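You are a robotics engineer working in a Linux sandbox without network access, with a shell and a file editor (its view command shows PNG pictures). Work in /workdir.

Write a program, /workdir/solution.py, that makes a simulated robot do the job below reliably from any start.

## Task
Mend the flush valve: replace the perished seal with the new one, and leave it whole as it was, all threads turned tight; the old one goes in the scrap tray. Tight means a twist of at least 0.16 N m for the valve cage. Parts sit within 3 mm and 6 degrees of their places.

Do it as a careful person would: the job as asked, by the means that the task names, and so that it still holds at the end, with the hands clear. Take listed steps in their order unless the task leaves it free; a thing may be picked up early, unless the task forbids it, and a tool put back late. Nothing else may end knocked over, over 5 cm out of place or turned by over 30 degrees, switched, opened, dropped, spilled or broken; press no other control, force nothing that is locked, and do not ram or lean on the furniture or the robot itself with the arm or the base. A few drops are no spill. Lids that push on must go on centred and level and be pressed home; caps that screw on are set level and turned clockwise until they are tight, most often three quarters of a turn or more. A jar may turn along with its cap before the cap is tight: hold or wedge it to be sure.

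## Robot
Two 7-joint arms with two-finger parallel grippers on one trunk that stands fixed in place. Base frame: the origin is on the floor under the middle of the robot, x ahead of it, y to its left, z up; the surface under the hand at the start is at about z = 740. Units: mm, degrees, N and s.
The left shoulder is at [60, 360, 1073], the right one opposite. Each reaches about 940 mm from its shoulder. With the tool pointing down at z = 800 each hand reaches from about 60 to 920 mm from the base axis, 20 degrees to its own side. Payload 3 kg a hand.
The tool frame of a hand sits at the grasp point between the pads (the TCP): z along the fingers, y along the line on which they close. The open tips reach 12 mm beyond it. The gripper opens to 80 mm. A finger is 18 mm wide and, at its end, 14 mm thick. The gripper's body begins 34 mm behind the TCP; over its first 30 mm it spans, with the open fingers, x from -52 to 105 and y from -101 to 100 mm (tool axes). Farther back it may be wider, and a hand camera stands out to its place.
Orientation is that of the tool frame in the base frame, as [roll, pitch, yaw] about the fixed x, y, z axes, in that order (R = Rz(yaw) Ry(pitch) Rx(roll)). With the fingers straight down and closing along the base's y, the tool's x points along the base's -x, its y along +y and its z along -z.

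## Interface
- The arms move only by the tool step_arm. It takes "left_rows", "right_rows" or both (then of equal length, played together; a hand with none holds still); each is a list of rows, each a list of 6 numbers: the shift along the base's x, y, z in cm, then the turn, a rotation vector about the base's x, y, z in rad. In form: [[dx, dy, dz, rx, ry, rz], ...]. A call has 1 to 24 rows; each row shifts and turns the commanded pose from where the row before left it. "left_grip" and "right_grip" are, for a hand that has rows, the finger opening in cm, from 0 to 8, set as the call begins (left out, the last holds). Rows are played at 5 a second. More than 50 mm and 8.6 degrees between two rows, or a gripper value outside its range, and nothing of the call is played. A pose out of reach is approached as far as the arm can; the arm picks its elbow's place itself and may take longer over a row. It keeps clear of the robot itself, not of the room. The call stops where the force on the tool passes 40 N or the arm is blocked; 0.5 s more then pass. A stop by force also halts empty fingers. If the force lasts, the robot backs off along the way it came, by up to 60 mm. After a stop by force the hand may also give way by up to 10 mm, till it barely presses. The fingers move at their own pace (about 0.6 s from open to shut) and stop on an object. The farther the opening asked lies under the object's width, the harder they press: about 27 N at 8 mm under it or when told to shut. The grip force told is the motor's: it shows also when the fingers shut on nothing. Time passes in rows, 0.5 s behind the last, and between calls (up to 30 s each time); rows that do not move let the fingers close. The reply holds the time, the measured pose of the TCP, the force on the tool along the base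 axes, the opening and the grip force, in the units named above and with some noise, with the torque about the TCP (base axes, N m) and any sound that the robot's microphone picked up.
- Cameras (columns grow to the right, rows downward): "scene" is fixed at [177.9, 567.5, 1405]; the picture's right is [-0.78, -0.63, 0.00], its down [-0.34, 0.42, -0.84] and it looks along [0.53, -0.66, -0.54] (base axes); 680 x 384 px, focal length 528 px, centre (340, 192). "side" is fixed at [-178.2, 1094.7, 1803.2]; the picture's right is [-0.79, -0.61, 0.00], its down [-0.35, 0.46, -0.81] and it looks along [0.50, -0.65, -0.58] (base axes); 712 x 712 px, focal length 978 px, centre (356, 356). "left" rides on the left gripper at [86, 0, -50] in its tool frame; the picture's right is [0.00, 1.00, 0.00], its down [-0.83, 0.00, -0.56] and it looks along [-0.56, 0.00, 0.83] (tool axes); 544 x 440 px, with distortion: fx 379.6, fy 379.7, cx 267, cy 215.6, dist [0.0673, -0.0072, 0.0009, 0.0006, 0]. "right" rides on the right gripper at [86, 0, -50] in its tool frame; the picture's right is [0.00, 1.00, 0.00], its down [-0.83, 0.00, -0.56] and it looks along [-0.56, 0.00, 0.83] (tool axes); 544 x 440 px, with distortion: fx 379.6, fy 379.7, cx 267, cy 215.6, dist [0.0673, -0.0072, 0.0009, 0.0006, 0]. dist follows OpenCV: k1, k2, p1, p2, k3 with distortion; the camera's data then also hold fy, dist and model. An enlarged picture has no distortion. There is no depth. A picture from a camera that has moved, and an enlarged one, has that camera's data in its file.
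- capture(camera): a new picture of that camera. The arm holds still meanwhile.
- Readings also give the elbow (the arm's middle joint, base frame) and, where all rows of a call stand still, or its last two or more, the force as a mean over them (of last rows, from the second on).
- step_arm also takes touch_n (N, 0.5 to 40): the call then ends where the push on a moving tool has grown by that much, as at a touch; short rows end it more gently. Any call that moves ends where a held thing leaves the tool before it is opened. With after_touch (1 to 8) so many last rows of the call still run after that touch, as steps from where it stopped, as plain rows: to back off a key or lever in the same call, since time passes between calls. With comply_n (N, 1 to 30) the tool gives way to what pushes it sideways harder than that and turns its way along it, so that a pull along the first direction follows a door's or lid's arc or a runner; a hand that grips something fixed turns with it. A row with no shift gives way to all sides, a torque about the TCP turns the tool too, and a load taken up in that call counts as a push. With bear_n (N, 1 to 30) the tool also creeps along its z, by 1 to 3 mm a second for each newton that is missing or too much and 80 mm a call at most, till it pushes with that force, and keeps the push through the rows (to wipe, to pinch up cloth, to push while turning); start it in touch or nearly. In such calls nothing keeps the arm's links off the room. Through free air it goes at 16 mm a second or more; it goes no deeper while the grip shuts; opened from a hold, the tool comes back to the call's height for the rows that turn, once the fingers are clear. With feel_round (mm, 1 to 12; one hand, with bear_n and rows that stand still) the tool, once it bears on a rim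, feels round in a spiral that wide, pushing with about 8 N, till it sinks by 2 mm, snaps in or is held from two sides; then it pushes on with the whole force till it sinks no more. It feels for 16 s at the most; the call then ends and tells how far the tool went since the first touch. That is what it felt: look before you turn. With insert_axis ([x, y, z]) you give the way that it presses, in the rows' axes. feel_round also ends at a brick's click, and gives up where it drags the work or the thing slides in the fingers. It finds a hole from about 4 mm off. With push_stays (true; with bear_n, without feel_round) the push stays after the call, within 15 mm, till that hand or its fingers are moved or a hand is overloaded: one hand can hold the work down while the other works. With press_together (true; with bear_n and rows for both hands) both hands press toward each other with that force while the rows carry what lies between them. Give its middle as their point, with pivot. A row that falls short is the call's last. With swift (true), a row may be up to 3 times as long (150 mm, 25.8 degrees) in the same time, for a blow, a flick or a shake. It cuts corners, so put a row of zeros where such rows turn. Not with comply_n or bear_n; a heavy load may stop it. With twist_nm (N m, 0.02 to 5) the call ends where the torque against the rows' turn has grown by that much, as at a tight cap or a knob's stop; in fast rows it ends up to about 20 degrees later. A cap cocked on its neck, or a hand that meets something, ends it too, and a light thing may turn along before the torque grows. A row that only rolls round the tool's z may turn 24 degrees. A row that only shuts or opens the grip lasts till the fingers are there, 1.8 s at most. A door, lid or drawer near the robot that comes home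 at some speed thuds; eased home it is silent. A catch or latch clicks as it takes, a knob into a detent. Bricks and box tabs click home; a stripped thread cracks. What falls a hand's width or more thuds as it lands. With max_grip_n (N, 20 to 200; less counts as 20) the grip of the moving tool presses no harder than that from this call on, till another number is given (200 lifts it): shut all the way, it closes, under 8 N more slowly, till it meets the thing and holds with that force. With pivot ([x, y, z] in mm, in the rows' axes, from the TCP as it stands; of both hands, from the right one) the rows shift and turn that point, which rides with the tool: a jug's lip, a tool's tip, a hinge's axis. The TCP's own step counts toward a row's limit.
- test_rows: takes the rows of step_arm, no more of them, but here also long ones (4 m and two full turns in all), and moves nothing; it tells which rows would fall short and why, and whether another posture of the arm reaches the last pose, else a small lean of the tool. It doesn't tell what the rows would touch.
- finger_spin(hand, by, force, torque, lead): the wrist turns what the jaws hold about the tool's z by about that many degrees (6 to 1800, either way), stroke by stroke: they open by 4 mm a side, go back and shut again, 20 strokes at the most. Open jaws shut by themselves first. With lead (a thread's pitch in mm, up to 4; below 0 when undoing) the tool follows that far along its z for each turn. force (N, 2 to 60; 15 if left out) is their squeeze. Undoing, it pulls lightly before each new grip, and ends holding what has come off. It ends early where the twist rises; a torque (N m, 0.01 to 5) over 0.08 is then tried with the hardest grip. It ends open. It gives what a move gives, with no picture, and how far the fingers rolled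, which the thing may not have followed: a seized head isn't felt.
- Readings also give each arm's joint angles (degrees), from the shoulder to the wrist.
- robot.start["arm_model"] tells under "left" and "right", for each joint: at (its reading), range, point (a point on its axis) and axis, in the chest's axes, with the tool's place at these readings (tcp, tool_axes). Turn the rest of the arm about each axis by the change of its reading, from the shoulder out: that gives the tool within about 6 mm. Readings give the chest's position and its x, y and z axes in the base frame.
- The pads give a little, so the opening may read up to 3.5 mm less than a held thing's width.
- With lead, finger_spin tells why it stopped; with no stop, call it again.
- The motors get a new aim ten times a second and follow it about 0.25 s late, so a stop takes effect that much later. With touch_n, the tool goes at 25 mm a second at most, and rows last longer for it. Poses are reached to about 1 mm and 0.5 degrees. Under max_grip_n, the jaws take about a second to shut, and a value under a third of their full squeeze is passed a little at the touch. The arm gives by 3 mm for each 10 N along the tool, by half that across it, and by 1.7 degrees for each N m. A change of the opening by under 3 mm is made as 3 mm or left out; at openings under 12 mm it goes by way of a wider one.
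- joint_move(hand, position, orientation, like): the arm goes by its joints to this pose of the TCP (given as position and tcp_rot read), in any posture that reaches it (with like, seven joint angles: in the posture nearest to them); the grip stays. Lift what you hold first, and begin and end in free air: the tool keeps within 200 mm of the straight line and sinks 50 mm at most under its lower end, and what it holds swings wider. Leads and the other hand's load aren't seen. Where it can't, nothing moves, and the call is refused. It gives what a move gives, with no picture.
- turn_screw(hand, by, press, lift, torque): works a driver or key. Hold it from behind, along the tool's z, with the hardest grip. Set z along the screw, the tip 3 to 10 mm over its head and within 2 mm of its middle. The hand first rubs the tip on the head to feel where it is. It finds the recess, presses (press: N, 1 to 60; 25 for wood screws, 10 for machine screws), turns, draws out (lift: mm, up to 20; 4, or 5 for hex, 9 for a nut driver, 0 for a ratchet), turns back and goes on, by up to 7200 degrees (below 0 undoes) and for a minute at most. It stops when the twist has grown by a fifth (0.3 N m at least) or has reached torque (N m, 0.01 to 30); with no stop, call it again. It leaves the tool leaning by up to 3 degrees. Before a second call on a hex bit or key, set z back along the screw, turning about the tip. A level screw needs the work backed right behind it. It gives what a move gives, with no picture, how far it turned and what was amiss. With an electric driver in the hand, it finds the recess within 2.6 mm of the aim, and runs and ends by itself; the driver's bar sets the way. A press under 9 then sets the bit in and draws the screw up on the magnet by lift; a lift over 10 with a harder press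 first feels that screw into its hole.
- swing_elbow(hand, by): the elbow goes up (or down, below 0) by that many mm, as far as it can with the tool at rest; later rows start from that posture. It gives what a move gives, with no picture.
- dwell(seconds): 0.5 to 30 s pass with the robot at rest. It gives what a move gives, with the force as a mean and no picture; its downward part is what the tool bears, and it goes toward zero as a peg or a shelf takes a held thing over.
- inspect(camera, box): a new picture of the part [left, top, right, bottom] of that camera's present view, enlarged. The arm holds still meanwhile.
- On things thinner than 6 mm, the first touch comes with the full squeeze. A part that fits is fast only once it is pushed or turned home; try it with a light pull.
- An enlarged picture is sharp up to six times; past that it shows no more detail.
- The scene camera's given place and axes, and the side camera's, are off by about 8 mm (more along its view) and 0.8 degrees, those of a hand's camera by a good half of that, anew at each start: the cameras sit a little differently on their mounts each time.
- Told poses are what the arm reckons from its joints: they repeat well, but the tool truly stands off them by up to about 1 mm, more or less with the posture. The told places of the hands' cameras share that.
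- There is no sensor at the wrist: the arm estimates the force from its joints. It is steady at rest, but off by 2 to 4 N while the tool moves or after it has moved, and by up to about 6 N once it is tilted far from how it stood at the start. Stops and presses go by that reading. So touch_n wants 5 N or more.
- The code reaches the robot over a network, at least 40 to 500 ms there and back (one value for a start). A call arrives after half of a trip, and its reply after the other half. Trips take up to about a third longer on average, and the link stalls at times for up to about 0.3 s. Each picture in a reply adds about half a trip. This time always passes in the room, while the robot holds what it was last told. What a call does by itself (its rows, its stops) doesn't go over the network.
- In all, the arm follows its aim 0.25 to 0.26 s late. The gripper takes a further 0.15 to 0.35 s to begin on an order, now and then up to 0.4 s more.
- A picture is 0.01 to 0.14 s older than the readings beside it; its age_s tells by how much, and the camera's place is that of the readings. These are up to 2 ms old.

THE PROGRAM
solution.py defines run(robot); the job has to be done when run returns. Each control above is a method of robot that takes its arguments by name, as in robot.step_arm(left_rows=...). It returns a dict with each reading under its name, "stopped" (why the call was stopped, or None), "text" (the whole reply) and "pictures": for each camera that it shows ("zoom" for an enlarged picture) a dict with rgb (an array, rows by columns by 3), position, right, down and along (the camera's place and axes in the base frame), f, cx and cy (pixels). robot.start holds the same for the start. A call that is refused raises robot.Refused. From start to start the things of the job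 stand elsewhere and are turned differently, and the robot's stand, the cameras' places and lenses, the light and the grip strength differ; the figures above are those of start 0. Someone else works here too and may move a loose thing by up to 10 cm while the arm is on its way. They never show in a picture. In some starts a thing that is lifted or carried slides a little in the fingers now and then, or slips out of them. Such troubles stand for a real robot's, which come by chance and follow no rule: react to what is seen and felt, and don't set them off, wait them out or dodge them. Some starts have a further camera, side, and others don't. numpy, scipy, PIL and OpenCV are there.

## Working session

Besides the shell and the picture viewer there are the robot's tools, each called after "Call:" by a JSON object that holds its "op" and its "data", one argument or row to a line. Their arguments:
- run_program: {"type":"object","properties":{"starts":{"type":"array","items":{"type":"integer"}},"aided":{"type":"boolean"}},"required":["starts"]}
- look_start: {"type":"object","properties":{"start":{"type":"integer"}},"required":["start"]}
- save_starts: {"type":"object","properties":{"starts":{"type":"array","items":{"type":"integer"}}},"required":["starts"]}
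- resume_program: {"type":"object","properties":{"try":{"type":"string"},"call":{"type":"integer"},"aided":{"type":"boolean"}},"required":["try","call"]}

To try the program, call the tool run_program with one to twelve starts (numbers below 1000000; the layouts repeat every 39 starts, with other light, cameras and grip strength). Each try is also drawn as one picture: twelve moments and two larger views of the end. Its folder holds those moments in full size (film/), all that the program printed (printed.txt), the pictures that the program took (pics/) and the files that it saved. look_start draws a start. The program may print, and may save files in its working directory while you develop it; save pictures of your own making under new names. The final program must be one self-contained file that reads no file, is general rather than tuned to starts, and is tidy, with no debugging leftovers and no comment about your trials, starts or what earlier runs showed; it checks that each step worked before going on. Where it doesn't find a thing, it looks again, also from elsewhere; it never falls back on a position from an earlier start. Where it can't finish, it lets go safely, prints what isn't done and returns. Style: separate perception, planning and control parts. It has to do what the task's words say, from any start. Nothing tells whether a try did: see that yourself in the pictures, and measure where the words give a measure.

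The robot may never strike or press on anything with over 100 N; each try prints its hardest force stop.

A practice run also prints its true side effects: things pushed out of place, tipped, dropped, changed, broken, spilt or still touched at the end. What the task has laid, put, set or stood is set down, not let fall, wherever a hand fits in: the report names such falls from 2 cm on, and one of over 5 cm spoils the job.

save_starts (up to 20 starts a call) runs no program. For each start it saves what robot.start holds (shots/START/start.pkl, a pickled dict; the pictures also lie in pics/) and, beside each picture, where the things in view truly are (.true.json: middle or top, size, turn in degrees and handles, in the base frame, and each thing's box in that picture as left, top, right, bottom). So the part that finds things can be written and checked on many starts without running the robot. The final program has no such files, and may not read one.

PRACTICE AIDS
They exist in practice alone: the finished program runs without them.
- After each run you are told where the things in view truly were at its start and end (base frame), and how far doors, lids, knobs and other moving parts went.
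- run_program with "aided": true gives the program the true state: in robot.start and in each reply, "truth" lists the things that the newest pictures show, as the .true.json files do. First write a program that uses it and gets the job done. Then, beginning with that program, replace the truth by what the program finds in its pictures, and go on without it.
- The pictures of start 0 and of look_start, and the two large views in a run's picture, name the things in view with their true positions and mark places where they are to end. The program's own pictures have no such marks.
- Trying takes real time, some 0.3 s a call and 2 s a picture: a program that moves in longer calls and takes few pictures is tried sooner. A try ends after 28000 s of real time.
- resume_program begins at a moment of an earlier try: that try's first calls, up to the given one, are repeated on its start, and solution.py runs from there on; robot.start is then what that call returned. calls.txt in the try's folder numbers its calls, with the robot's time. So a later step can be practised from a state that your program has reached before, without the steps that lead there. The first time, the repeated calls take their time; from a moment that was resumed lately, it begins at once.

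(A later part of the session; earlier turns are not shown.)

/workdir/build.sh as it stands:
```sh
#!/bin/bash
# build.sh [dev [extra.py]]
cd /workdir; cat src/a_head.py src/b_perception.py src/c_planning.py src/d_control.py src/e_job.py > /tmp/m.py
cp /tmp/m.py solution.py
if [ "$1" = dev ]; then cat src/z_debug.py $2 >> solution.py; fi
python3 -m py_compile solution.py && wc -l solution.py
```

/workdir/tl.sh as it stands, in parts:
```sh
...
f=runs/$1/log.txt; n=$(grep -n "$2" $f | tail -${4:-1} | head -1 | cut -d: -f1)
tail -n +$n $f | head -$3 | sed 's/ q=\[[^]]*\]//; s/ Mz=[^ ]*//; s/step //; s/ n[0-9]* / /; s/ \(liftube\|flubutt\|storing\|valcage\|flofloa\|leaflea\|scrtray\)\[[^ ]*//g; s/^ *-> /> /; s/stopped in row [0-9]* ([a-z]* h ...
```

```bash
cd /workdir && ./build.sh; d=$(ls -d runs/*_start608 | tail -1); sed -n '/== remove_old_seal/,/== fetch_new_seal/p' $d/log.txt | sed -E 's/ q=\[[^]]*\]//; s/ Mz=[^ ]*//; s/(left|right) joints allow[^|]*\|?//; s/ (liftube|storing|flubutt|valcage|newseal|toobox|toolid|lealeaf|scrtray)[^ ]*//g' | grep -v "^\[.*capt" | cut -c1-150 | head -40
```

```text
1600 solution.py
== remove_old_seal (call 90, t=196.9)
   -> plan_grip: G[609.96 -20.13 808.7 ]h-55t0
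== lift_off_valve (call 90, t=196.9)
   -> plan_grip: G[609.96 -20.13 808.7 ]h-55t0
[91] 200.4 step l n11 g78.0 p=[610.4,-19.7,830.5] h=-55.0 tl=0.0 F=[-0.4,-0.2,-0.5] w=77.8/0.0 
[92] 203.7 step l n8 p=[609.9,-21.5,801.0] h=-54.4 tl=0.0 F=[0.7,-0.4,1.3] w=77.8/0.1  
[93] 206.3 step l n1 g37.0 p=[609.9,-21.4,800.9] h=-54.4 tl=0.0 F=[0.7,-0.4,1.3] w=55.1/19.4  perseal[609,-21,801]y-90t0
[94] 208.7 step l n8 p=[610.1,-21.6,821.4] h=-54.5 tl=0.1 F=[-0.6,-0.7,-2.9] w=38.2/8.5  perseal[610,-21,817]y-90t4
== lay_aside (call 95, t=210.1)
   -> plan_grip: None
   -> plan_grip: None
   -> plan_grip: G[429.96   9.87 752.7 ]h-83t0
   -> plan_rest: ([429.96   9.87 744.5 ],G[429.96   9.87 752.7 ]h-83t0)
[96] 212.3 step l n4 p=[609.5,-21.3,914.6] h=-54.5 tl=0.0 F=[0.8,-1.5,0.4] w=38.2/8.4  perseal[609,-21,910]y-90t4
[97] 214.9 step l n8 p=[430.3,10.2,915.6] h=-83.3 tl=0.0 F=[1.2,-1.2,-0.6] w=38.2/7.6  perseal[430,11,911]y-119t4
[98] 217.1 step l n6 p=[430.3,9.0,782.9] h=-83.4 tl=0.1 F=[-0.1,0.9,1.1] w=38.2/8.0  perseal[430,10,778]y-119t4
[100] 221.0 step l n8 p=[430.1,10.1,753.1] h=-83.3 tl=0.1 F=[-0.8,-2.0,0.0] w=38.2/8.7  perseal[430,11,748]y-119t4
[101] 222.6 step l n1 g64.0 p=[430.0,10.1,753.3] h=-83.4 tl=0.1 F=[-0.6,-1.9,-0.1] w=64.2/0.0  perseal[430,11,744]y-119t0
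[102] 224.2 step l n4 p=[430.2,9.4,832.8] h=-83.3 tl=0.1 F=[-0.7,-1.6,-2.0] w=64.2/0.0 
   -> put_down: True
   -> spot_seal: [429.65  12.95 744.5 ]
   -> lay_aside: True
   -> lift_off_valve: True
== fetch_new_seal (call 104, t=225.6)
```

```bash
cd /workdir && ls && wc -l solution.py src/*.py && cat build.sh && nproc
```

```text
__pycache__
aided_body.py
atcall.py
build.sh
carry.py
cover.py
creep.py
creep2.py
d1.py
ed.py
exp
final_049.py.bak
heldfit.py
kin.py
lib0.py
lifts.py
list.py
mk.sh
ml.sh
mock.py
mont.py
moves.py
near.py
pat.py
per.py
pics
pr.sh
pulls.py
rim.sh
runs
seatpics.py
sheet.py
shots
show.py
solution.py
src
src_034
src_040
src_049
start0
steps.sh
sweep.py
sweep2.py
t1.py
t2.py
t3.py
tc.py
tc2.py
tc3.py
tk.py
tl.sh
tp.py
tq.py
tr.py
truth.py
turnsum.py
viewof.py
  1600 solution.py
    91 src/a_head.py
   380 src/b_perception.py
   251 src/c_planning.py
   275 src/d_control.py
   603 src/e_job.py
    55 src/z_debug.py
  3255 total
#!/bin/bash
# build.sh [dev [extra.py]]
cd /workdir; cat src/a_head.py src/b_perception.py src/c_planning.py src/d_control.py src/e_job.py > /tmp/m.py
cp /tmp/m.py solution.py
if [ "$1" = dev ]; then cat src/z_debug.py $2 >> solution.py; fi
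python3 -m py_compile solution.py && wc -l solution.py
2
```

```bash
cd /workdir && cat src/e_job.py
```

```text
# -------------------------------------------------------------------- the job

# A held seal: its middle in the tool frame, the hand's tilt, and how it looked when it was gripped.
Hold = namedtuple("Hold", "offset tilt seen")

NUDGES = [np.array([x, y, 0.0]) for x, y in ((0, 0), (1.5, 0), (-1.5, 0), (0, 1.5), (0, -1.5))]
VALVE_TILTS, SEAT_HEADING = [0, 6, 12, 18], -55

REMOVE, FIT = "take the old seal out", "put the new seal in"
ASSEMBLE, SCRAP = "put the valve together, tight", "lay the old seal in the scrap tray"


class Job:
    """The steps of the job, with what is known of the things on the table."""

    def __init__(self, robot):
        self.link = Link(robot)
        self.left, self.right = Arm(self.link, "left"), Arm(self.link, "right")
        self.start_pictures = robot.start["pictures"]
        self.to_do = [REMOVE, FIT, SCRAP]
        self.stop_ring = self.tray = self.terrain = self.wrench = None
        self.lying = {}  # where the seals on the table were last seen
        self.tight_ring = self.loose_ring = None  # the stop ring as seen on the tight cage and on the loose one
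        self.tube_pose = None  # where the right hand took the tube
        self.parked = None  # place and heading at which it holds the stack aside
        self.seat_tilt = 0  # the tilt at which the left hand gets at the seat

    @property
    def valve(self):
        return at(self.stop_ring.centre, TABLE)

    @property
    def seat(self):
        return at(self.stop_ring.centre, SEAL_ON_SEAT)

    def do(self):
        self.survey()
        self.to_do.append(ASSEMBLE)
        self.open_valve()
        try:
            self.remove_old_seal()
            self.to_do.remove(REMOVE)
            self.fit_new_seal()
            self.to_do.remove(FIT)
        except Trouble as trouble:
            print(f"The seals could not be swapped: {trouble}.")
            self.left.let_go()
        if self.parked:
            self.return_stack()
        self.tighten_cage()
        self.to_do.remove(ASSEMBLE)
        if REMOVE not in self.to_do:
            self.scrap_old_seal()
            self.to_do.remove(SCRAP)

    # Getting about and looking

    def refresh(self, target=None):
        """Bring the terrain up to date; target is the kind of seal that is to be picked up."""
        others = [place for kind, place in self.lying.items() if kind is not target]
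        self.terrain.update(others, self.lying.get(target), self.parked)

    def travel(self, arm, goal, opening=None, step=40.0):
        for pose in self.terrain.route(arm.reach, arm.pose, goal)[:-1]:
            arm.go(pose, opening, step, within=8)
        arm.go(goal, opening, step)

    @staticmethod
    def look_at(arm, target, heading, height=OVERHEAD, tilt=0):
        """A picture from above everything; where the arm falls short, from as far as it gets."""
        arm.rise_to(OVERHEAD)
        arm.move(arm.reach.gaze(target, heading, height, tilt))
        return arm.look()

    def other(self, arm):
        return self.right if arm is self.left else self.left

    def search(self, arm, kind, last_seen, turn=0):
        """Look for a seal on the table, first where it was and then all about; tells whether it was found."""
        sweeps = [(-130, 60, 0), (20, 230, 0), (110, 0, -45), (-130, -130, 0), (-120, 380, 0), (110, -30, 35)]
        side = arm.reach.side
        targets = [(self.valve + [x, side * y, 0], side * turn) for x, y, turn in sweeps]
        if last_seen is not None:
            targets.insert(0, (at(last_seen, TABLE), turn))
        for target, turn in targets:
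            if side * target[1] < -arm.reach.CROSSING:
                continue
            view = self.look_at(arm, target, arm.reach.bearing(target) + turn, OVERHEAD + 20, -10)
            self.terrain.add(view)
            place = spot_seal(view, kind, SEAL_ON_TABLE, target)
            if place is not None and (kind is OLD or is_real_seal(view, place)):
                self.lying[kind] = place
                return True
        return False

    # Finding the things

    def valve_guesses(self):
        yield from rank_stop_rings([View(picture, self.left.gains) for picture in self.start_pictures.values()])
        for x, y in ((650, 150), (650, -50), (800, 100), (550, 400)):
            target = np.array([x, y, TABLE])
            view = self.look_at(self.left, target, self.left.reach.bearing(target), OVERHEAD + 100)
            yield from spot_stop_rings(view)

    def sight_valve(self, guess):
        """Look at a green thing from two places on high; returns those views if it is the stop ring."""
        arm = self.left
        overview = self.look_at(arm, at(guess + [-40, 70, 0], TABLE), -10, OVERHEAD + 80, -15)
        places = [place for place in spot_stop_rings(overview) if apart(place, guess) < 80]
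        if not places:
            return None
        self.stop_ring = Landmark(STOP_RING, places[0])
        closer = self.look_at(arm, places[0], arm.reach.bearing(places[0]) - 35)
        if not all(self.stop_ring.add(view, slack=22) for view in (overview, closer)):
            return None
        calibrate(arm.mount, [self.stop_ring])
        return [overview, closer]

    def poses_over_valve(self):
        """Poses from which the left hand sees the valve close by, from three sides."""
        reach = self.left.reach
        bearing = reach.bearing(self.valve)
        for tilt in range(0, 25, 4):
            above = Pose(self.stop_ring.centre - attitude(bearing, tilt).apply(50 * UP), attitude(bearing, tilt))
            if reach.allows(raised(above, 60)):
                break
        return [Pose(above.position, attitude(bearing, tilt, spin)) for spin in (80, 20, -40)]

    def measure_valve(self):
        """Turn the left hand close over the stop ring, to learn its place and the camera's mount."""
        arm, poses = self.left, self.poses_over_valve()
        arm.go(raised(poses[0], 70), opening=80, within=6)
        seen = 0
        for pose in poses:
            arm.go(pose, step=20)
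            seen += self.stop_ring.add(arm.look(), slack=12)
        arm.go(raised(arm.pose, 70), within=6)
        if seen < 2:
            raise Trouble("the stop ring does not show from close by")
        calibrate(arm.mount, [self.stop_ring])

    def survey(self):
        self.right.go(rest_pose(self.right.reach), within=30)
        views = first_found(map(self.sight_valve, self.valve_guesses()))
        if views is None:
            raise Trouble("the valve was not found")
        self.measure_valve()
        self.terrain, self.wrench = Terrain(self.valve), Wrench(self.left, self.valve)
        views.append(View(self.start_pictures["left"], self.left.gains, self.left.mount))
        for view in views:
            self.terrain.add(view)
        place = first_found(spot_seal(view, NEW, SEAL_ON_TABLE, self.valve) for view in views)
        if not self.search(self.left, NEW, place):
            raise Trouble("the new seal was not found")

    # The cage and the stack

    def watch_valve(self):
        """A picture of the valve from the left, clear of the right hand."""
        rotation = attitude(-91, 28)
        eye = at(self.valve, TABLE + 125) - 320 * rotation.apply(CAMERA_LOOKS)
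        self.refresh()
        self.travel(self.left, Pose(eye - rotation.apply(CAMERA_AT), rotation), opening=80)
        return self.left.look()

    def open_valve(self):
        for _ in range(3):
            self.unscrew_cage()
            if self.lift_stack():
                return
        raise Trouble("the stack does not lift off")

    def unscrew_cage(self):
        self.wrench.stand_by()
        if self.tight_ring is None:
            self.tight_ring = locate_stop_ring(self.left.look(), self.stop_ring.centre)
        if self.tight_ring is None:
            raise Trouble("the valve is not where it was measured")
        self.wrench.unscrew()
        self.wrench.withdraw()
        self.wrench.leave()

    def stack_route(self):
        """Poses of the right hand from above the valve to above the place where the stack waits."""
        place, heading = self.parked
        low = TABLE + 22 + STACK_HANG
        return [side_pose(self.tube_pose.position, 0, TUBE_LIFTED),
                side_pose(self.valve - [112, 0, 0], -5, TUBE_LIFTED),
                side_pose(self.valve - [125, 20, 0], -5, low), side_pose(place, heading, low)]

    def check_tube(self):
        if abs(self.right.width - TUBE_WIDTH) > 4:
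            raise Trouble("the right hand does not hold the tube")

    def carry_stack(self, route):
        for pose in route:
            self.right.go(pose, step=18)
            self.check_tube()

    def lift_tube(self):
        """Take the tube and raise the stack by it; where the thread holds the cage, let go again. Tells which."""
        arm = self.right
        arm.go(side_pose((self.valve + self.wrench.axis) / 2, 0, TUBE_GRIP), step=15, within=0.8)
        arm.grip(0)
        self.check_tube()
        self.tube_pose = arm.pose
        if arm.feel_way(side_pose(self.tube_pose.position, 0, TUBE_LIFTED), touch=12):
            return True
        arm.feel_way(self.tube_pose, touch=8)
        self.leave_tube()
        return False

    def leave_tube(self):
        self.right.grip(60)
        self.right.go(side_pose(self.valve, 0, TUBE_GRIP, 90), step=20)

    def retire_right_hand(self):
        self.right.go(side_pose(self.valve, 0, OVERHEAD + 10, 130), opening=80)
        self.right.change_posture(rest_pose(self.right.reach), "down")

    def lift_stack(self):
        """Take the stack off the valve and hold it aside, its foot on the table; tells whether it came off."""
        arm = self.right
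        self.loose_ring = locate_stop_ring(self.watch_valve(), self.stop_ring.centre + 6 * UP)
        if self.loose_ring is None:
            raise Trouble("the loose cage does not stand upright")
        view = self.look_at(arm, self.valve + [-130, -190, 0], 15, OVERHEAD + 60, -10)
        park = plan_park(view, arm.reach, self.valve, self.lying.values())
        arm.change_posture(side_pose(self.valve, 0, OVERHEAD + 10, 130), "level")
        arm.go(side_pose(self.valve, 0, TUBE_GRIP, 90), opening=60, step=30)
        mark = Landmark(STOP_RING, self.loose_ring, loose=1.0)
        if sum(mark.add(seen, slack=22) for seen in (view, arm.look())):
            calibrate(arm.mount, [mark])
        self.terrain.add(view)
        if not self.lift_tube():
            self.retire_right_hand()
            return False
        self.parked = park
        self.carry_stack(self.stack_route()[1:])
        arm.feel_way(side_pose(*park, TABLE + STACK_HANG - 2), touch=10)
        return True

    def stack_slide(self):
        """How far the stack that hangs over the valve has slid, along the fingers and upward."""
        position = self.right.pose.position
        expected = self.loose_ring + [position[0] - self.tube_pose.position[0], 0, position[2] - STACK_HANG - CAGE_FOOT]
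        ring = locate_stop_ring(self.left.look(), expected, loose=(12, 0.3, 12))
        return np.zeros(3) if ring is None else (ring - expected) * [1, 0, 1]

    def return_stack(self):
        arm = self.right
        self.watch_valve()
        route = self.stack_route()
        self.carry_stack(route[::-1])
        for nudge in NUDGES:
            down = Pose(self.tube_pose.position - self.stack_slide() + nudge - UP, route[0].rotation)
            above = Pose(at(down.position, route[0].position[2]), down.rotation)
            arm.go(above, step=10, within=0.8)
            if not arm.feel_way(down, touch=8):
                arm.feel_way(above, touch=15)
                continue
            self.leave_tube()
            ring = locate_stop_ring(self.left.look(), self.loose_ring)
            if ring is not None and ring[2] < self.loose_ring[2] + 2.5 or not self.lift_tube():
                break
        else:
            raise Trouble("the stack does not go back on the valve")
        self.parked = None
        self.retire_right_hand()

    def tighten_cage(self):
        self.wrench.stand_by()
        for thread in (self.wrench.thread, 0, 0):
            self.wrench.tighten(thread)
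            self.wrench.withdraw()
            ring = locate_stop_ring(self.left.look(), self.tight_ring)
            if ring is not None and abs(ring[2] - self.tight_ring[2]) < 1.5:
                break
        else:
            raise Trouble("the cage is not back at its height")
        self.wrench.leave()

    # The seals

    def seat_grip(self, tilts):
        self.refresh()
        return plan_grip(self.terrain, self.left.reach, self.seat, tilts, SEAT_HEADING)

    def find_on_valve(self, kind):
        """The place of a seal that lies anyhow on the open valve, or None."""
        self.refresh()
        views = []
        for pose in self.poses_over_valve():
            self.travel(self.left, pose, opening=80)
            views.append(self.left.look())
        return spot_on_valve(views, kind, self.valve)

    def put_down(self, arm, pose):
        """Carry a held seal to a grip pose and leave it there, unless something is in the way; tells which."""
        self.travel(arm, raised(pose, 30), step=25)
        room = True
        if arm.feels_seal():  # empty fingers stay up, clear of a seal that has slipped out
            arm.feel_way(raised(pose, 1), touch=8)
            room = arm.pose.position[2] < pose.position[2] + 12
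        if room:
            arm.grip(64)
        arm.go(raised(pose, 80), step=25)
        return room

    def lay_aside(self, arm, kind, tilt):
        """Lay a held seal on a free part of the table; tells whether it is seen there."""
        for _ in range(3):
            self.refresh()
            place, grip = plan_rest(self.terrain, arm.reach, self.other(arm).reach, tilt, self.lying.values())
            if self.put_down(arm, grip.pose):
                break
            self.terrain.forget(place, 40)
        else:
            raise Trouble("things lie where the table was free")
        place = spot_seal(arm.look(), kind, SEAL_ON_TABLE, place, 100)
        if place is not None:
            self.lying[kind] = place
        return place is not None

    def lift_off_valve(self, kind, place):
        """Take a seal from where it lies on the valve to the table; tells whether it is seen there."""
        arm, heading = self.left, SEAT_HEADING
        if apart(place, self.seat) < 8:
            place = self.seat
        else:
            heading = nearest_parallel(np.degrees(np.arctan2(*(place - self.seat)[1::-1])), heading)
        if apart(place, self.seat) < 40:
            place = at(place, SEAL_ON_SEAT)  # any lower, the fingers would close on the thread
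        self.refresh()
        grip = first_found(plan_grip(self.terrain, arm.reach, at(place, z), tilts, heading)
                           for z, tilts in product((place[2], SEAL_ON_SEAT + 14), (VALVE_TILTS, TILTS)))
        if grip is None:
            raise Trouble(f"the left hand cannot get at the {kind.name} on the valve")
        self.travel(arm, raised(grip.pose, 22), opening=78, step=25)
        depth = grip_pose(place, heading, grip.tilt).position[2] - 7.5
        arm.feel_way(Pose(at(grip.pose.position, depth), grip.pose.rotation), touch=8)
        arm.grip(SEAL_SQUEEZE, most=20)
        if apart(arm.pose.position, grip.pose.position) > 9:  # the fingers have closed on the valve itself
            arm.grip(78)
            return False
        free = raised(arm.pose, 21)
        for _ in range(3):
            if not arm.move(free, step=3):
                break
        return arm.feels_seal() and self.lay_aside(arm, kind, grip.tilt)

    def remove_old_seal(self):
        grip = self.seat_grip(VALVE_TILTS)
        if grip is None:
            raise Trouble("the left hand cannot get at the seat")
        self.seat_tilt, place = grip.tilt, self.seat
        for _ in range(6):
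            if self.lift_off_valve(OLD, place):
                return
            tried, place = place, self.find_on_valve(OLD)
            if place is None or place[2] < PLATE[2] and apart(place, tried) < 8:  # it has fallen to the table
                self.search(self.left, OLD, self.valve - [100, 0, 0])
                return
        raise Trouble("the old seal does not come off")

    def slide_out(self, arm, kind):
        """Draw a seal that is hemmed in, or partly under the valve, into the open; tells whether there is a way."""
        way = plan_slide(self.terrain, arm.reach, self.lying[kind])
        if way is None:
            return False
        start, end = way
        self.travel(arm, raised(start, 45), opening=OPEN_FOR_SEAL)
        if arm.feel_way(start, touch=7):
            arm.grip(SEAL_SQUEEZE + 8, most=20)
            arm.feel_way(end, touch=10)
            arm.grip(OPEN_FOR_SEAL)
            self.lying[kind] = self.lying[kind] + end.position - start.position
        arm.go(raised(arm.pose, 80))
        return True

    def stand_astride(self, arm, kind, tilts, heading=None, exact=False):
        """Bring the open fingers astride a seal on the table, following it if it is moved.

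        Returns the grip and the seal's middle, or None where this hand cannot find it or get at it.
        With exact, the left hand measures the new seal in the same terms as the valve.
        """
        last_seen, turns = self.lying.get(kind), [0, -50, 50]
        for _ in range(10):
            if kind not in self.lying and not self.search(arm, kind, last_seen, turns[0]):
                return None
            last_seen = self.lying[kind]
            self.refresh(target=kind)
            grip = plan_grip(self.terrain, arm.reach, last_seen, tilts, heading)
            if grip is None and len(turns) == 1:
                if not self.slide_out(arm, kind):
                    return None
                continue
            del self.lying[kind]
            if grip is None:
                del turns[0]
                continue
            self.travel(arm, raised(grip.pose, 80), opening=OPEN_FOR_SEAL)
            above = arm.look()
            place = spot_seal(above, kind, SEAL_ON_TABLE, last_seen, 130)
            if place is None:
                continue
            if apart(place, last_seen) > 7:
                self.lying[kind] = place
                continue
            mark = Landmark(SEAL, place)
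            if exact and mark.add(above, slack=6):
                calibrate(arm.mount, [self.stop_ring, mark])
            down = Pose(at(mark.centre, grip.pose.position[2]), grip.pose.rotation)
            arm.go(raised(down, 30), step=16)
            if not arm.feel_way(down, touch=7):
                self.terrain.forget(place, 90)
                tilts = [tilt for tilt in tilts if tilt != grip.tilt]
            elif not exact:
                return grip, place
            elif mark.outlines and mark.add(arm.look(), slack=3):
                calibrate(arm.mount, [self.stop_ring, mark])
                return grip, mark.centre
            arm.go(raised(down, 80))
        return None

    def pick_seal(self, arm, kind):
        """Squeeze a seal and lift it off the table; returns the hand's tilt, or None where it cannot."""
        for _ in range(4):
            stance = self.stand_astride(arm, kind, TILTS)
            if stance is None:
                break
            grip, place = stance
            arm.grip(SEAL_SQUEEZE)
            arm.go(raised(arm.pose, 18), step=6, within=6)
            if arm.feels_seal():
                return grip.tilt
            arm.grip(OPEN_FOR_SEAL)
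            self.lying[kind] = place
        return None

    def pass_seal(self, arm, kind):
        """Have one hand bring a seal within reach of the other."""
        self.travel(self.other(arm), rest_pose(self.other(arm).reach))
        tilt = self.pick_seal(arm, kind)
        if tilt is None:
            raise Trouble(f"neither hand finds a way to the {kind.name}")
        self.lay_aside(arm, kind, tilt)
        self.travel(arm, rest_pose(arm.reach))

    def see_held_seal(self, offset):
        """The fit of the new seal near an offset in the left hand, in the tool frame, or None."""
        arm = self.left
        view, pose = arm.look(), arm.pose
        centre = pose.position + pose.rotation.apply(offset)
        fit = fit_ring(Outline(view, SEAL, centre, 12, hole=True), centre, loose=(0.5, 0.5, 2), lean=3,
                       squeeze=(arm.closing_line, arm.width + 1))
        if fit is None or fit.error > 1.2:
            return None
        return Fit(*pose.rotation.inv().apply([fit.centre - pose.position, fit.normal]), fit.error)

    def held_offset(self, hold):
        """Where the held seal's middle is now, or None if it has gone, turned or slid far."""
        now = self.see_held_seal(hold.offset)
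        if now is None or now.normal @ hold.seen.normal < np.cos(np.radians(5)):
            return None
        slide = (now.centre - hold.seen.centre) * [1, 0, 1]
        return hold.offset + slide if np.linalg.norm(slide) < 4 else None

    def fetch_new_seal(self):
        """Pick the new seal up so that it can go on the seat; returns the hold, or None to try again."""
        arm = self.left
        stance = self.stand_astride(arm, NEW, [self.seat_tilt] + TILTS, heading=-45, exact=True)
        if stance is None:
            self.return_stack()
            self.pass_seal(self.right, NEW)
            self.open_valve()
            return None
        grip, centre = stance
        pose = arm.pose
        offset = pose.rotation.inv().apply(centre - pose.position) * [1, 0, 1]
        arm.grip(SEAL_SQUEEZE)
        hold = Hold(offset, grip.tilt, self.see_held_seal(offset))
        arm.go(raised(arm.pose, 35), step=8, within=6)
        if hold.seen is None or self.held_offset(hold) is None:
            self.put_down(arm, pose)
            self.lying[NEW] = centre
            return None
        if abs(grip.tilt) > 20 or self.seat_grip([grip.tilt]) is None:
            self.lay_aside(arm, NEW, grip.tilt)
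            return None
        return hold

    def lower_on_seat(self, hold):
        """Set the seal on the spigot, where it springs round and drops home; tells whether it was held right."""
        arm = self.left
        rotation = self.seat_grip([hold.tilt]).pose.rotation
        self.travel(arm, Pose(self.seat + 24 * UP - rotation.apply(hold.offset), rotation), step=25)
        offset = self.held_offset(hold)
        if offset is None:
            return False
        down = Pose(at(self.seat, SEAL_ON_SPIGOT) - rotation.apply(offset), rotation)
        arm.go(raised(down, 3), step=6, within=0.8)
        arm.move(down, step=2, touch_n=6)
        arm.grip(62)
        arm.go(raised(arm.pose, 40), step=20)
        return True

    def is_seated(self):
        """Whether the new seal is seen to lie flat and centred on its seat."""
        self.travel(self.left, raised(self.seat_grip([self.seat_tilt]).pose, 75), opening=OPEN_FOR_SEAL)
        fit = fit_ring(Outline(self.left.look(), SEAL, self.seat, 14), self.seat)
        return fit is not None and fit.error < 0.7 and apart(fit.centre, self.seat) < 2

    def fit_new_seal(self):
        arm = self.left
        for _ in range(10):
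            if NEW not in self.lying:
                if self.is_seated():
                    return
                place = self.find_on_valve(NEW)
                if place is not None:
                    self.lift_off_valve(NEW, place)
                    continue
            hold = self.fetch_new_seal()
            if hold is not None and not self.lower_on_seat(hold) and arm.feels_seal():
                self.lay_aside(arm, NEW, hold.tilt)
        raise Trouble("the new seal does not go on its seat")

    # The scrap tray

    def find_tray(self):
        """Look for the tray, and return the last view; a seal on its rim blurs it, so only a clear shift counts."""
        for x, y, turn in ((-30, -260, 0), (-60, -330, -25), (-60, -160, 20), (60, -300, 30), (-150, -450, 0)):
            target = self.valve + [x, y, 0]
            view = self.look_at(self.right, target, self.right.reach.bearing(target) + turn, OVERHEAD + 30, -10)
            tray = spot_tray(view, target)
            if tray is not None:
                break
        if self.tray is None or tray is not None and apart(tray.middle, self.tray.middle) > 20:
            self.tray = tray
        if self.tray is None:
            raise Trouble("the scrap tray was not found")
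        self.terrain.add_tray(self.tray)
        self.terrain.add(view)
        return view

    def lay_in_tray(self, tilt):
        arm = self.right
        for _ in range(3):
            self.refresh()
            heading = nearest_parallel(self.tray.heading + 90, arm.reach.bearing(self.tray.middle))
            if self.put_down(arm, grip_pose(at(self.tray.middle, SEAL_IN_TRAY), heading, tilt)):
                return
            self.find_tray()
        raise Trouble("there is no room in the scrap tray")

    def lift_off_rim(self):
        """Move the old seal into the tray from where it has fallen on the rim; tells whether it was there."""
        arm, middle = self.right, self.tray.middle
        bearing = arm.reach.bearing(middle)
        views = (self.look_at(arm, middle, bearing + turn, tilt=-10) for turn in (0, -40, 40))
        place = first_found(spot_seal(view, OLD, TRAY_TOP, middle, 105) for view in views)
        if place is None:
            return False
        self.lying[OLD] = place
        self.refresh(target=OLD)
        del self.lying[OLD]
        across_rim = nearest_parallel(self.tray.heading + 90 * np.argmax(beyond_rim(self.tray, place)), bearing)
        grip = plan_grip(self.terrain, arm.reach, place + 20 * UP, TILTS, across_rim)
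        if grip is None:
            return False
        self.travel(arm, raised(grip.pose, 15), opening=78, step=25)
        arm.feel_way(raised(grip.pose, -15), touch=7)
        arm.grip(SEAL_SQUEEZE)
        arm.go(raised(arm.pose, 40), step=6, within=6)
        self.lay_in_tray(grip.tilt)
        return True

    def scrap_old_seal(self):
        self.find_tray()
        for _ in range(6):
            tilt = self.pick_seal(self.right, OLD)
            if tilt is not None:
                self.lay_in_tray(tilt)
            elif not self.lift_off_rim():
                self.pass_seal(self.left, OLD)
                continue
            views = [self.right.look(), self.find_tray()]
            if any(shows_seal_in_tray(view, self.tray) for view in views):
                return
        raise Trouble("the old seal is not in the scrap tray")


def run(robot):
    job = Job(robot)
    try:
        job.do()
    except Trouble as trouble:
        print(f"Stopped: {trouble}.")
    for arm in (job.left, job.right):
        with suppress(Trouble):
            arm.let_go()
    print("Not done: " + "; ".join(job.to_do) + "." if job.to_do else "The valve is mended.")
```

```bash
cd /workdir && cat src/a_head.py src/c_planning.py
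```

```text
"""Replace the seal of a flush valve.

The left hand unscrews the cage from the side. The right hand lifts cage, float,
tube, stop ring and button off as one stack and holds it aside, while the left
hand swaps the seals. The stack goes back and is screwed tight, and the right
hand lays the old seal in the scrap tray.

Lengths are in mm and in the base frame unless said otherwise, angles in degrees.
"""
import warnings
from collections import namedtuple
from contextlib import suppress
from itertools import product

import cv2
import numpy as np
from scipy import ndimage, signal
from scipy.optimize import least_squares
from scipy.spatial.transform import Rotation

# ------------------------------------------------------------------ the parts

# A ring's sizes, and the colour channel that stands above both others by at least that log ratio.
Ring = namedtuple("Ring", "outer inner height chamfer channel purity")

TABLE = 740.0
STOP_RING = Ring(outer=20.7, inner=None, height=16.0, chamfer=0.0, channel=1, purity=0.25)
SEAL = Ring(outer=27.9, inner=19.0, height=9.0, chamfer=0.75, channel=0, purity=0.55)
TRAY_SIZE, TRAY_TOP = (130.0, 100.0), TABLE + 24
TABLE_TINT = np.array([-0.07, 0.0, -0.11])  # log ratios of red, green and blue to green

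# The two seals, with how much warmer in colour than its surroundings each is at least.
Kind = namedtuple("Kind", "name warmth")
NEW, OLD = Kind("new seal", 0.6), Kind("old seal", 0.08)

# Heights of the middle of a part, or of the place where it is gripped.
SEAL_ON_TABLE = TABLE + 4.5
SEAL_IN_TRAY = TABLE + 8.5
CAGE_FOOT = TABLE + 38.0  # unscrewed
SEAL_ON_SEAT = TABLE + 60.5
SEAL_ON_SPIGOT = TABLE + 67.0  # squeezed, it rests on top
CAGE_GRIP = TABLE + 108.0
STOP_RING_HEIGHT = TABLE + 134.0
TUBE_GRIP = TABLE + 164.0
TUBE_LIFTED = TABLE + 226.5  # the hanging cage clears the seat
OVERHEAD = TABLE + 300.0

CAGE_WIDTH = 55.0
TUBE_WIDTH = 25.0
SEAL_SQUEEZE = 37.0  # holds a seal firmly enough to be felt
THREAD_PITCH, THREAD_ANGLE = 4.0, 540.0
STACK_HANG = 146.0  # from the grip on the tube down to the foot of the hanging cage

# The valve's body as (x range, y range, top) and (x, y, radius, top), from its axis.
PLATE = ((-58, 58), (-116, 62), TABLE + 31)
POSTS = ((0, 0, 34, TABLE + 47), (0, 0, 28, TABLE + 65), (0, -80, 12, TABLE + 147))

# The hand's camera in the tool frame.
CAMERA_AT = np.array([86.0, 0.0, -50.0])
CAMERA_LOOKS = np.array([-0.56, 0.0, 0.83])

UP = np.array([0.0, 0.0, 1.0])


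class Trouble(Exception):
    """A step could not be done."""


def at(place, z):
    """The point at height z over a place."""
    return np.array([place[0], place[1], z], float)


def apart(a, b):
    """Distance between two places, heights aside."""
    return float(np.hypot(a[0] - b[0], a[1] - b[1]))


def first_found(findings):
    return next((finding for finding in findings if finding is not None), None)


def heading_vector(heading):
    return np.array([np.cos(np.radians(heading)), np.sin(np.radians(heading)), 0.0])


def nearest_parallel(heading, to):
    """The heading or its opposite, whichever is nearer to another one."""
    return (heading - to + 90) % 180 - 90 + to


# ------------------------------------------------------------------- planning

Pose = namedtuple("Pose", "position rotation")
Grip = namedtuple("Grip", "pose tilt")

OPEN_FOR_SEAL = 69.0
TILTS = [0, 10, -10, 18, -18, -28, -38]


def attitude(heading, tilt=0.0, spin=0.0):
    """The tool pointing down, tilted toward a heading and then spun about its own axis."""
    return Rotation.from_euler("ZYZ", [heading, 180 - tilt, spin], degrees=True)


def side_pose(axis, heading, z, back=0.0):
    """The tool level, camera on top, pointing at an upright axis from some way back."""
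    return Pose(at(axis, z) - back * heading_vector(heading), attitude(heading, 90, 180))


def grip_pose(centre, heading, tilt):
    """The fingers astride a flat seal, their tips just above what it lies on."""
    rise = 12 * np.cos(np.radians(tilt)) + 9 * abs(np.sin(np.radians(tilt))) - 3.8
    return Pose(centre + rise * UP, attitude(heading, tilt))


def raised(pose, by):
    return Pose(pose.position + by * UP, pose.rotation)


def between(a, b, share):
    turn = (b.rotation * a.rotation.inv()).as_rotvec()
    return Pose(a.position + share * (b.position - a.position), Rotation.from_rotvec(share * turn) * a.rotation)


def hand_underside():
    """Points on the underside of the open hand with its camera, in the tool frame."""
    gap = OPEN_FOR_SEAL / 2
    faces = [((-20, 20), (-101, 101), -34), ((-32, 32), (-101, 101), -62), ((-53, -20), (-21, 21), -54),
             ((90, 106), (-23, 23), -35), ((64, 116), (-23, 23), -55), ((20, 70), (-12, 12), -72),
             ((-55, 55), (-55, 55), -105)]
    for side in (1, -1):
        for thickness, z in ((14, 12), (20, -12), (27, -30)):
            faces.append(((-9, 9), (side * gap, side * (gap + thickness)), z))
    return np.array([(x, y, z) for xs, ys, z in faces
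                     for x in np.linspace(*xs, int(abs(xs[1] - xs[0])) // 8 + 2)
                     for y in np.linspace(*ys, int(abs(ys[1] - ys[0])) // 8 + 2)])


HAND_UNDERSIDE = hand_underside()


class Reach:
    """What one arm can reach, judged by the distance from its shoulder to its wrist."""

    FLANGE, WRIST_OFFSET, WRIST_RADIUS, LONGEST = 207.0, 88.0, 62.0, 702.0
    CROSSING = 220.0  # how far a hand may go over to the other's side

    def __init__(self, shoulder):
        self.shoulder, self.side = shoulder, np.sign(shoulder[1])
        self.turns = np.arange(-180, 101, 5) * self.side  # of the wrist, from the bearing

    def bearing(self, place):
        return float(np.degrees(np.arctan2(place[1] - self.shoulder[1], place[0] - self.shoulder[0])))

    def wrist(self, pose):
        """The middle of the wrist, and the direction from the tool's axis out to it."""
        axis = pose.rotation.apply(UP)
        flange = pose.position - self.FLANGE * axis
        inward = np.cross(axis, np.cross(self.shoulder - flange, axis))
        inward /= np.linalg.norm(inward)
        return flange + self.WRIST_OFFSET * inward, inward

    def wrist_underside(self, pose):
        """Points under the wrist and the end of the forearm, which bulges toward the other arm."""
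        middle, inward = self.wrist(pose)
        rightward = np.cross(inward, pose.rotation.apply(UP))
        back = np.cross(rightward, UP)
        return np.array([middle + a * back + b * self.side * rightward - self.WRIST_RADIUS * UP
                         for a in range(-40, 121, 20) for b in range(-50, 126, 25)])

    def stretch(self, pose):
        return np.linalg.norm(self.wrist(pose)[0] - self.shoulder)

    def allows(self, pose):
        return self.stretch(pose) < self.LONGEST and self.side * pose.position[1] > -self.CROSSING

    def gaze(self, target, heading, height, tilt=0):
        """A pose at this height whose camera looks at the target, tilted more where reach needs it."""
        for more in range(tilt, 36, 5):
            rotation = attitude(heading, more)
            eye, looks = rotation.apply(CAMERA_AT), rotation.apply(CAMERA_LOOKS)
            pose = Pose(target - eye - looks * (target[2] - eye[2] - height) / looks[2], rotation)
            if self.allows(pose):
                break
        return pose


class Terrain:
    """Heights of what stands on the table round the valve.

    The valve and the scrap tray are known by their shapes. Whatever else hides the
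    table is taken to rise steeply from its outline.
    """

    CELL, HALF, STEEPNESS, TALLEST = 2.0, 520.0, 1.8, 270.0
    MARGINS = (16, 12, 8, 5, 3)

    def __init__(self, valve):
        self.valve = valve
        self.points = grid(valve, self.HALF, self.CELL, TABLE)
        self.bare = np.zeros(self.points.shape[:2], bool)
        self.tray = np.zeros_like(self.bare)
        self.levels, self.wrist_level = {}, None

    def circle(self, centre, radius):
        return np.linalg.norm(self.points[..., :2] - centre[:2], axis=-1) <= radius

    def box(self, origin, xs, ys, heading=0.0, border=0.0):
        offset = self.points - origin
        x, y = offset @ heading_vector(heading), offset @ heading_vector(heading + 90)
        return (x > xs[0] - border) & (x < xs[1] + border) & (y > ys[0] - border) & (y < ys[1] + border)

    def add(self, view):
        """Note where a hand's camera sees bare table, past its own fingers and past the stack."""
        mask = view.bare_table()
        mask[int(0.7 * len(mask)):] = False
        eye = view.pose()[0]
        sight = (eye - self.points)[..., :2] * 195 / (eye[2] - TABLE)
        offset = (self.valve - self.points)[..., :2]
        share = np.clip((offset * sight).sum(axis=-1) / ((sight * sight).sum(axis=-1) + 1e-9), 0, 1)
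        past_stack = np.linalg.norm(offset - sight * share[..., None], axis=-1) > 36
        self.bare |= (view.sample(mask, self.points) > 0.5) & past_stack

    def forget(self, spot, radius):
        """Take a part of the table as unknown, after something has moved there."""
        self.bare &= ~self.circle(spot, radius)

    def add_tray(self, tray):
        self.forget(tray.middle, 80)
        self.tray = self.box(tray.middle, *[(-side / 2, side / 2) for side in TRAY_SIZE], tray.heading, border=12)

    def is_bare(self, spot, radius):
        return self.bare[self.circle(spot, radius)].mean() > 0.98

    def update(self, seals=(), target=None, stack=None):
        """Work the heights out anew.

        seals lie in the way; target is a seal to be picked up; stack is None while the
        stack stands on the valve, else the place and heading at which the right hand holds it.
        """
        hidden = ~self.bare & ~self.tray & ~self.box(self.valve, *PLATE[:2], border=8)
        if target is not None:
            hidden &= ~self.circle(target, 38)
        hidden = cv2.morphologyEx(hidden.astype(np.uint8), cv2.MORPH_OPEN, disc(2))
        rise = np.minimum(cv2.distanceTransform(hidden, cv2.DIST_L2, 5) * self.CELL * self.STEEPNESS, self.TALLEST)
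        solids = [(self.box(self.valve, *PLATE[:2]), PLATE[2]), (self.tray, TRAY_TOP)]
        solids += [(self.circle(self.valve + [x, y, 0], radius), top) for x, y, radius, top in POSTS]
        solids += [(self.circle(seal, 30), TABLE + SEAL.height) for seal in seals]
        if stack is None:
            solids += [(self.circle(self.valve, 39), TABLE + 90), (self.circle(self.valve, 29), TABLE + 195)]
        else:
            place, heading = stack
            solids += [(self.circle(place, 45), TABLE + 178),
                       (self.box(place, (-110, -30), (-103, 103), heading), TABLE + 178),
                       (self.box(place, (-330, -30), (-60, 60), heading), TABLE + 260)]
        heights = np.zeros(hidden.shape, np.float32)
        for region, top in solids:
            heights[region] = np.maximum(heights[region], top)
        self.wrist_level = cv2.dilate(heights, disc(4)) + 5
        heights = np.maximum(heights, (TABLE + rise) * hidden)
        self.levels = {m: cv2.dilate(heights, disc(round(m / self.CELL))) + m for m in self.MARGINS}

    def is_above(self, points, level):
        cells = np.round((points[:, :2] - self.points[0, 0, :2]) / self.CELL).astype(int)
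        return np.all(points[:, 2] > level[tuple(np.clip(cells, 0, len(level) - 1).T)])

    def clearance(self, reach, poses):
        """How wide a margin the hand keeps in all these poses; none where its wrist would touch."""
        if not self.is_above(np.vstack([reach.wrist_underside(p) for p in poses]), self.wrist_level):
            return 0
        points = np.vstack([p.position + p.rotation.apply(HAND_UNDERSIDE) for p in poses])
        over_table = points[np.tile(HAND_UNDERSIDE[:, 2] < 0, len(poses)), 2].min() - TABLE  # finger tips aside
        return next((m for m in self.MARGINS if over_table > m / 2 and self.is_above(points, self.levels[m])), 0)

    def route(self, reach, start, goal):
        """The lowest way up, across and down that keeps well clear."""
        for z in TABLE + np.array([0, 55, 95, 130, 175, 225, 300]):
            a, b = (raised(p, max(z - p.position[2], 0)) for p in (start, goal))
            if self.clearance(reach, [between(a, b, s) for s in np.linspace(0, 1, 30)]) >= 12:
                break
        return [pose for pose, end in ((a, start), (b, goal)) if z > end.position[2] + 1] + [goal]


def rest_pose(reach):
    """Where a hand waits, high up on its own side."""
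    return Pose(np.array([470, 520 * reach.side, OVERHEAD + 50]), attitude(-20 * reach.side))


def plan_grip(terrain, reach, centre, tilts, heading=None):
    """The best way to stand astride a seal, or None; the first of the tilts is preferred."""
    bearing = reach.bearing(centre)
    liked = bearing if heading is None else heading
    choices = sorted((0.03 * abs(bearing + turn - liked) + (tilt != tilts[0]) * (3 + 0.25 * abs(tilt)), turn, tilt)
                     for tilt in tilts for turn in reach.turns)
    best, least = None, np.inf
    for cost, turn, tilt in choices:
        if cost >= least:
            break
        poses = [raised(grip_pose(centre, bearing + turn, tilt), by) for by in (0, 40, 80)]
        margin = all(map(reach.allows, poses)) and terrain.clearance(reach, poses)
        if margin and cost + 45 / margin - 2.8 < least:
            best, least = Grip(poses[0], tilt), cost + 45 / margin - 2.8
    return best


def plan_slide(terrain, reach, centre):
    """The poses between which a hemmed-in seal, pinched off its middle, slides into the open; or None."""
    bearing = reach.bearing(centre)
    for offset, tilt, turn, sign in product((5, 10, 15), TILTS, sorted(reach.turns, key=abs), (-1, 1)):
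        outward = sign * heading_vector(bearing + turn)
        way = [grip_pose(centre + (offset + far) * outward, bearing + turn, tilt) for far in (0, 25, 50)]
        poses = [raised(pose, by) for pose in way for by in (0, 40, 80)]
        if all(map(reach.allows, poses)) and terrain.clearance(reach, poses):
            return way[0], way[-1]
    return None


def plan_rest(terrain, reach, other_reach, tilt, seals):
    """A free place on the table for a seal, within reach of the other hand too if may be, and the grip there."""
    roomy = [*product((-180, -215, -250), range(-60, 181, 30)), *product((-80, -30), (200, 250))]
    cramped = [(-80, 150), (-30, 150)]
    places = [at(terrain.valve + [x, y, 0], SEAL_ON_TABLE) for x, y in sorted(roomy, key=np.linalg.norm) + cramped]
    for place in sorted(places, key=lambda p: not other_reach.allows(grip_pose(p, other_reach.bearing(p), 10))):
        if terrain.is_bare(place, 50) and all(apart(place, seal) > 100 for seal in seals):
            grip = plan_grip(terrain, reach, place, [tilt], heading=-50 * reach.side)
            if grip and terrain.clearance(reach, [grip.pose]) >= 12:
                return place, grip
    raise Trouble("there is no free place to lay a seal down")


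def plan_park(view, reach, valve, seals):
    """A free place and a heading for the right hand to hold the stack at, away from the seals."""
    heading = -15.0
    places = [valve + [x, y, 0] for x, y in
              ((-150, -270), (-145, -230), (-140, -190), (-190, -250), (-190, -190), (-110, -170), (-150, -340))]
    places = [p for p in places if reach.stretch(side_pose(p, heading, TUBE_GRIP)) > 265 and is_free(view, p, 48)]
    if not places:
        raise Trouble("there is no free place to hold the stack")
    return max(places, key=lambda p: min([220] + [apart(p, seal) for seal in seals])), heading
```

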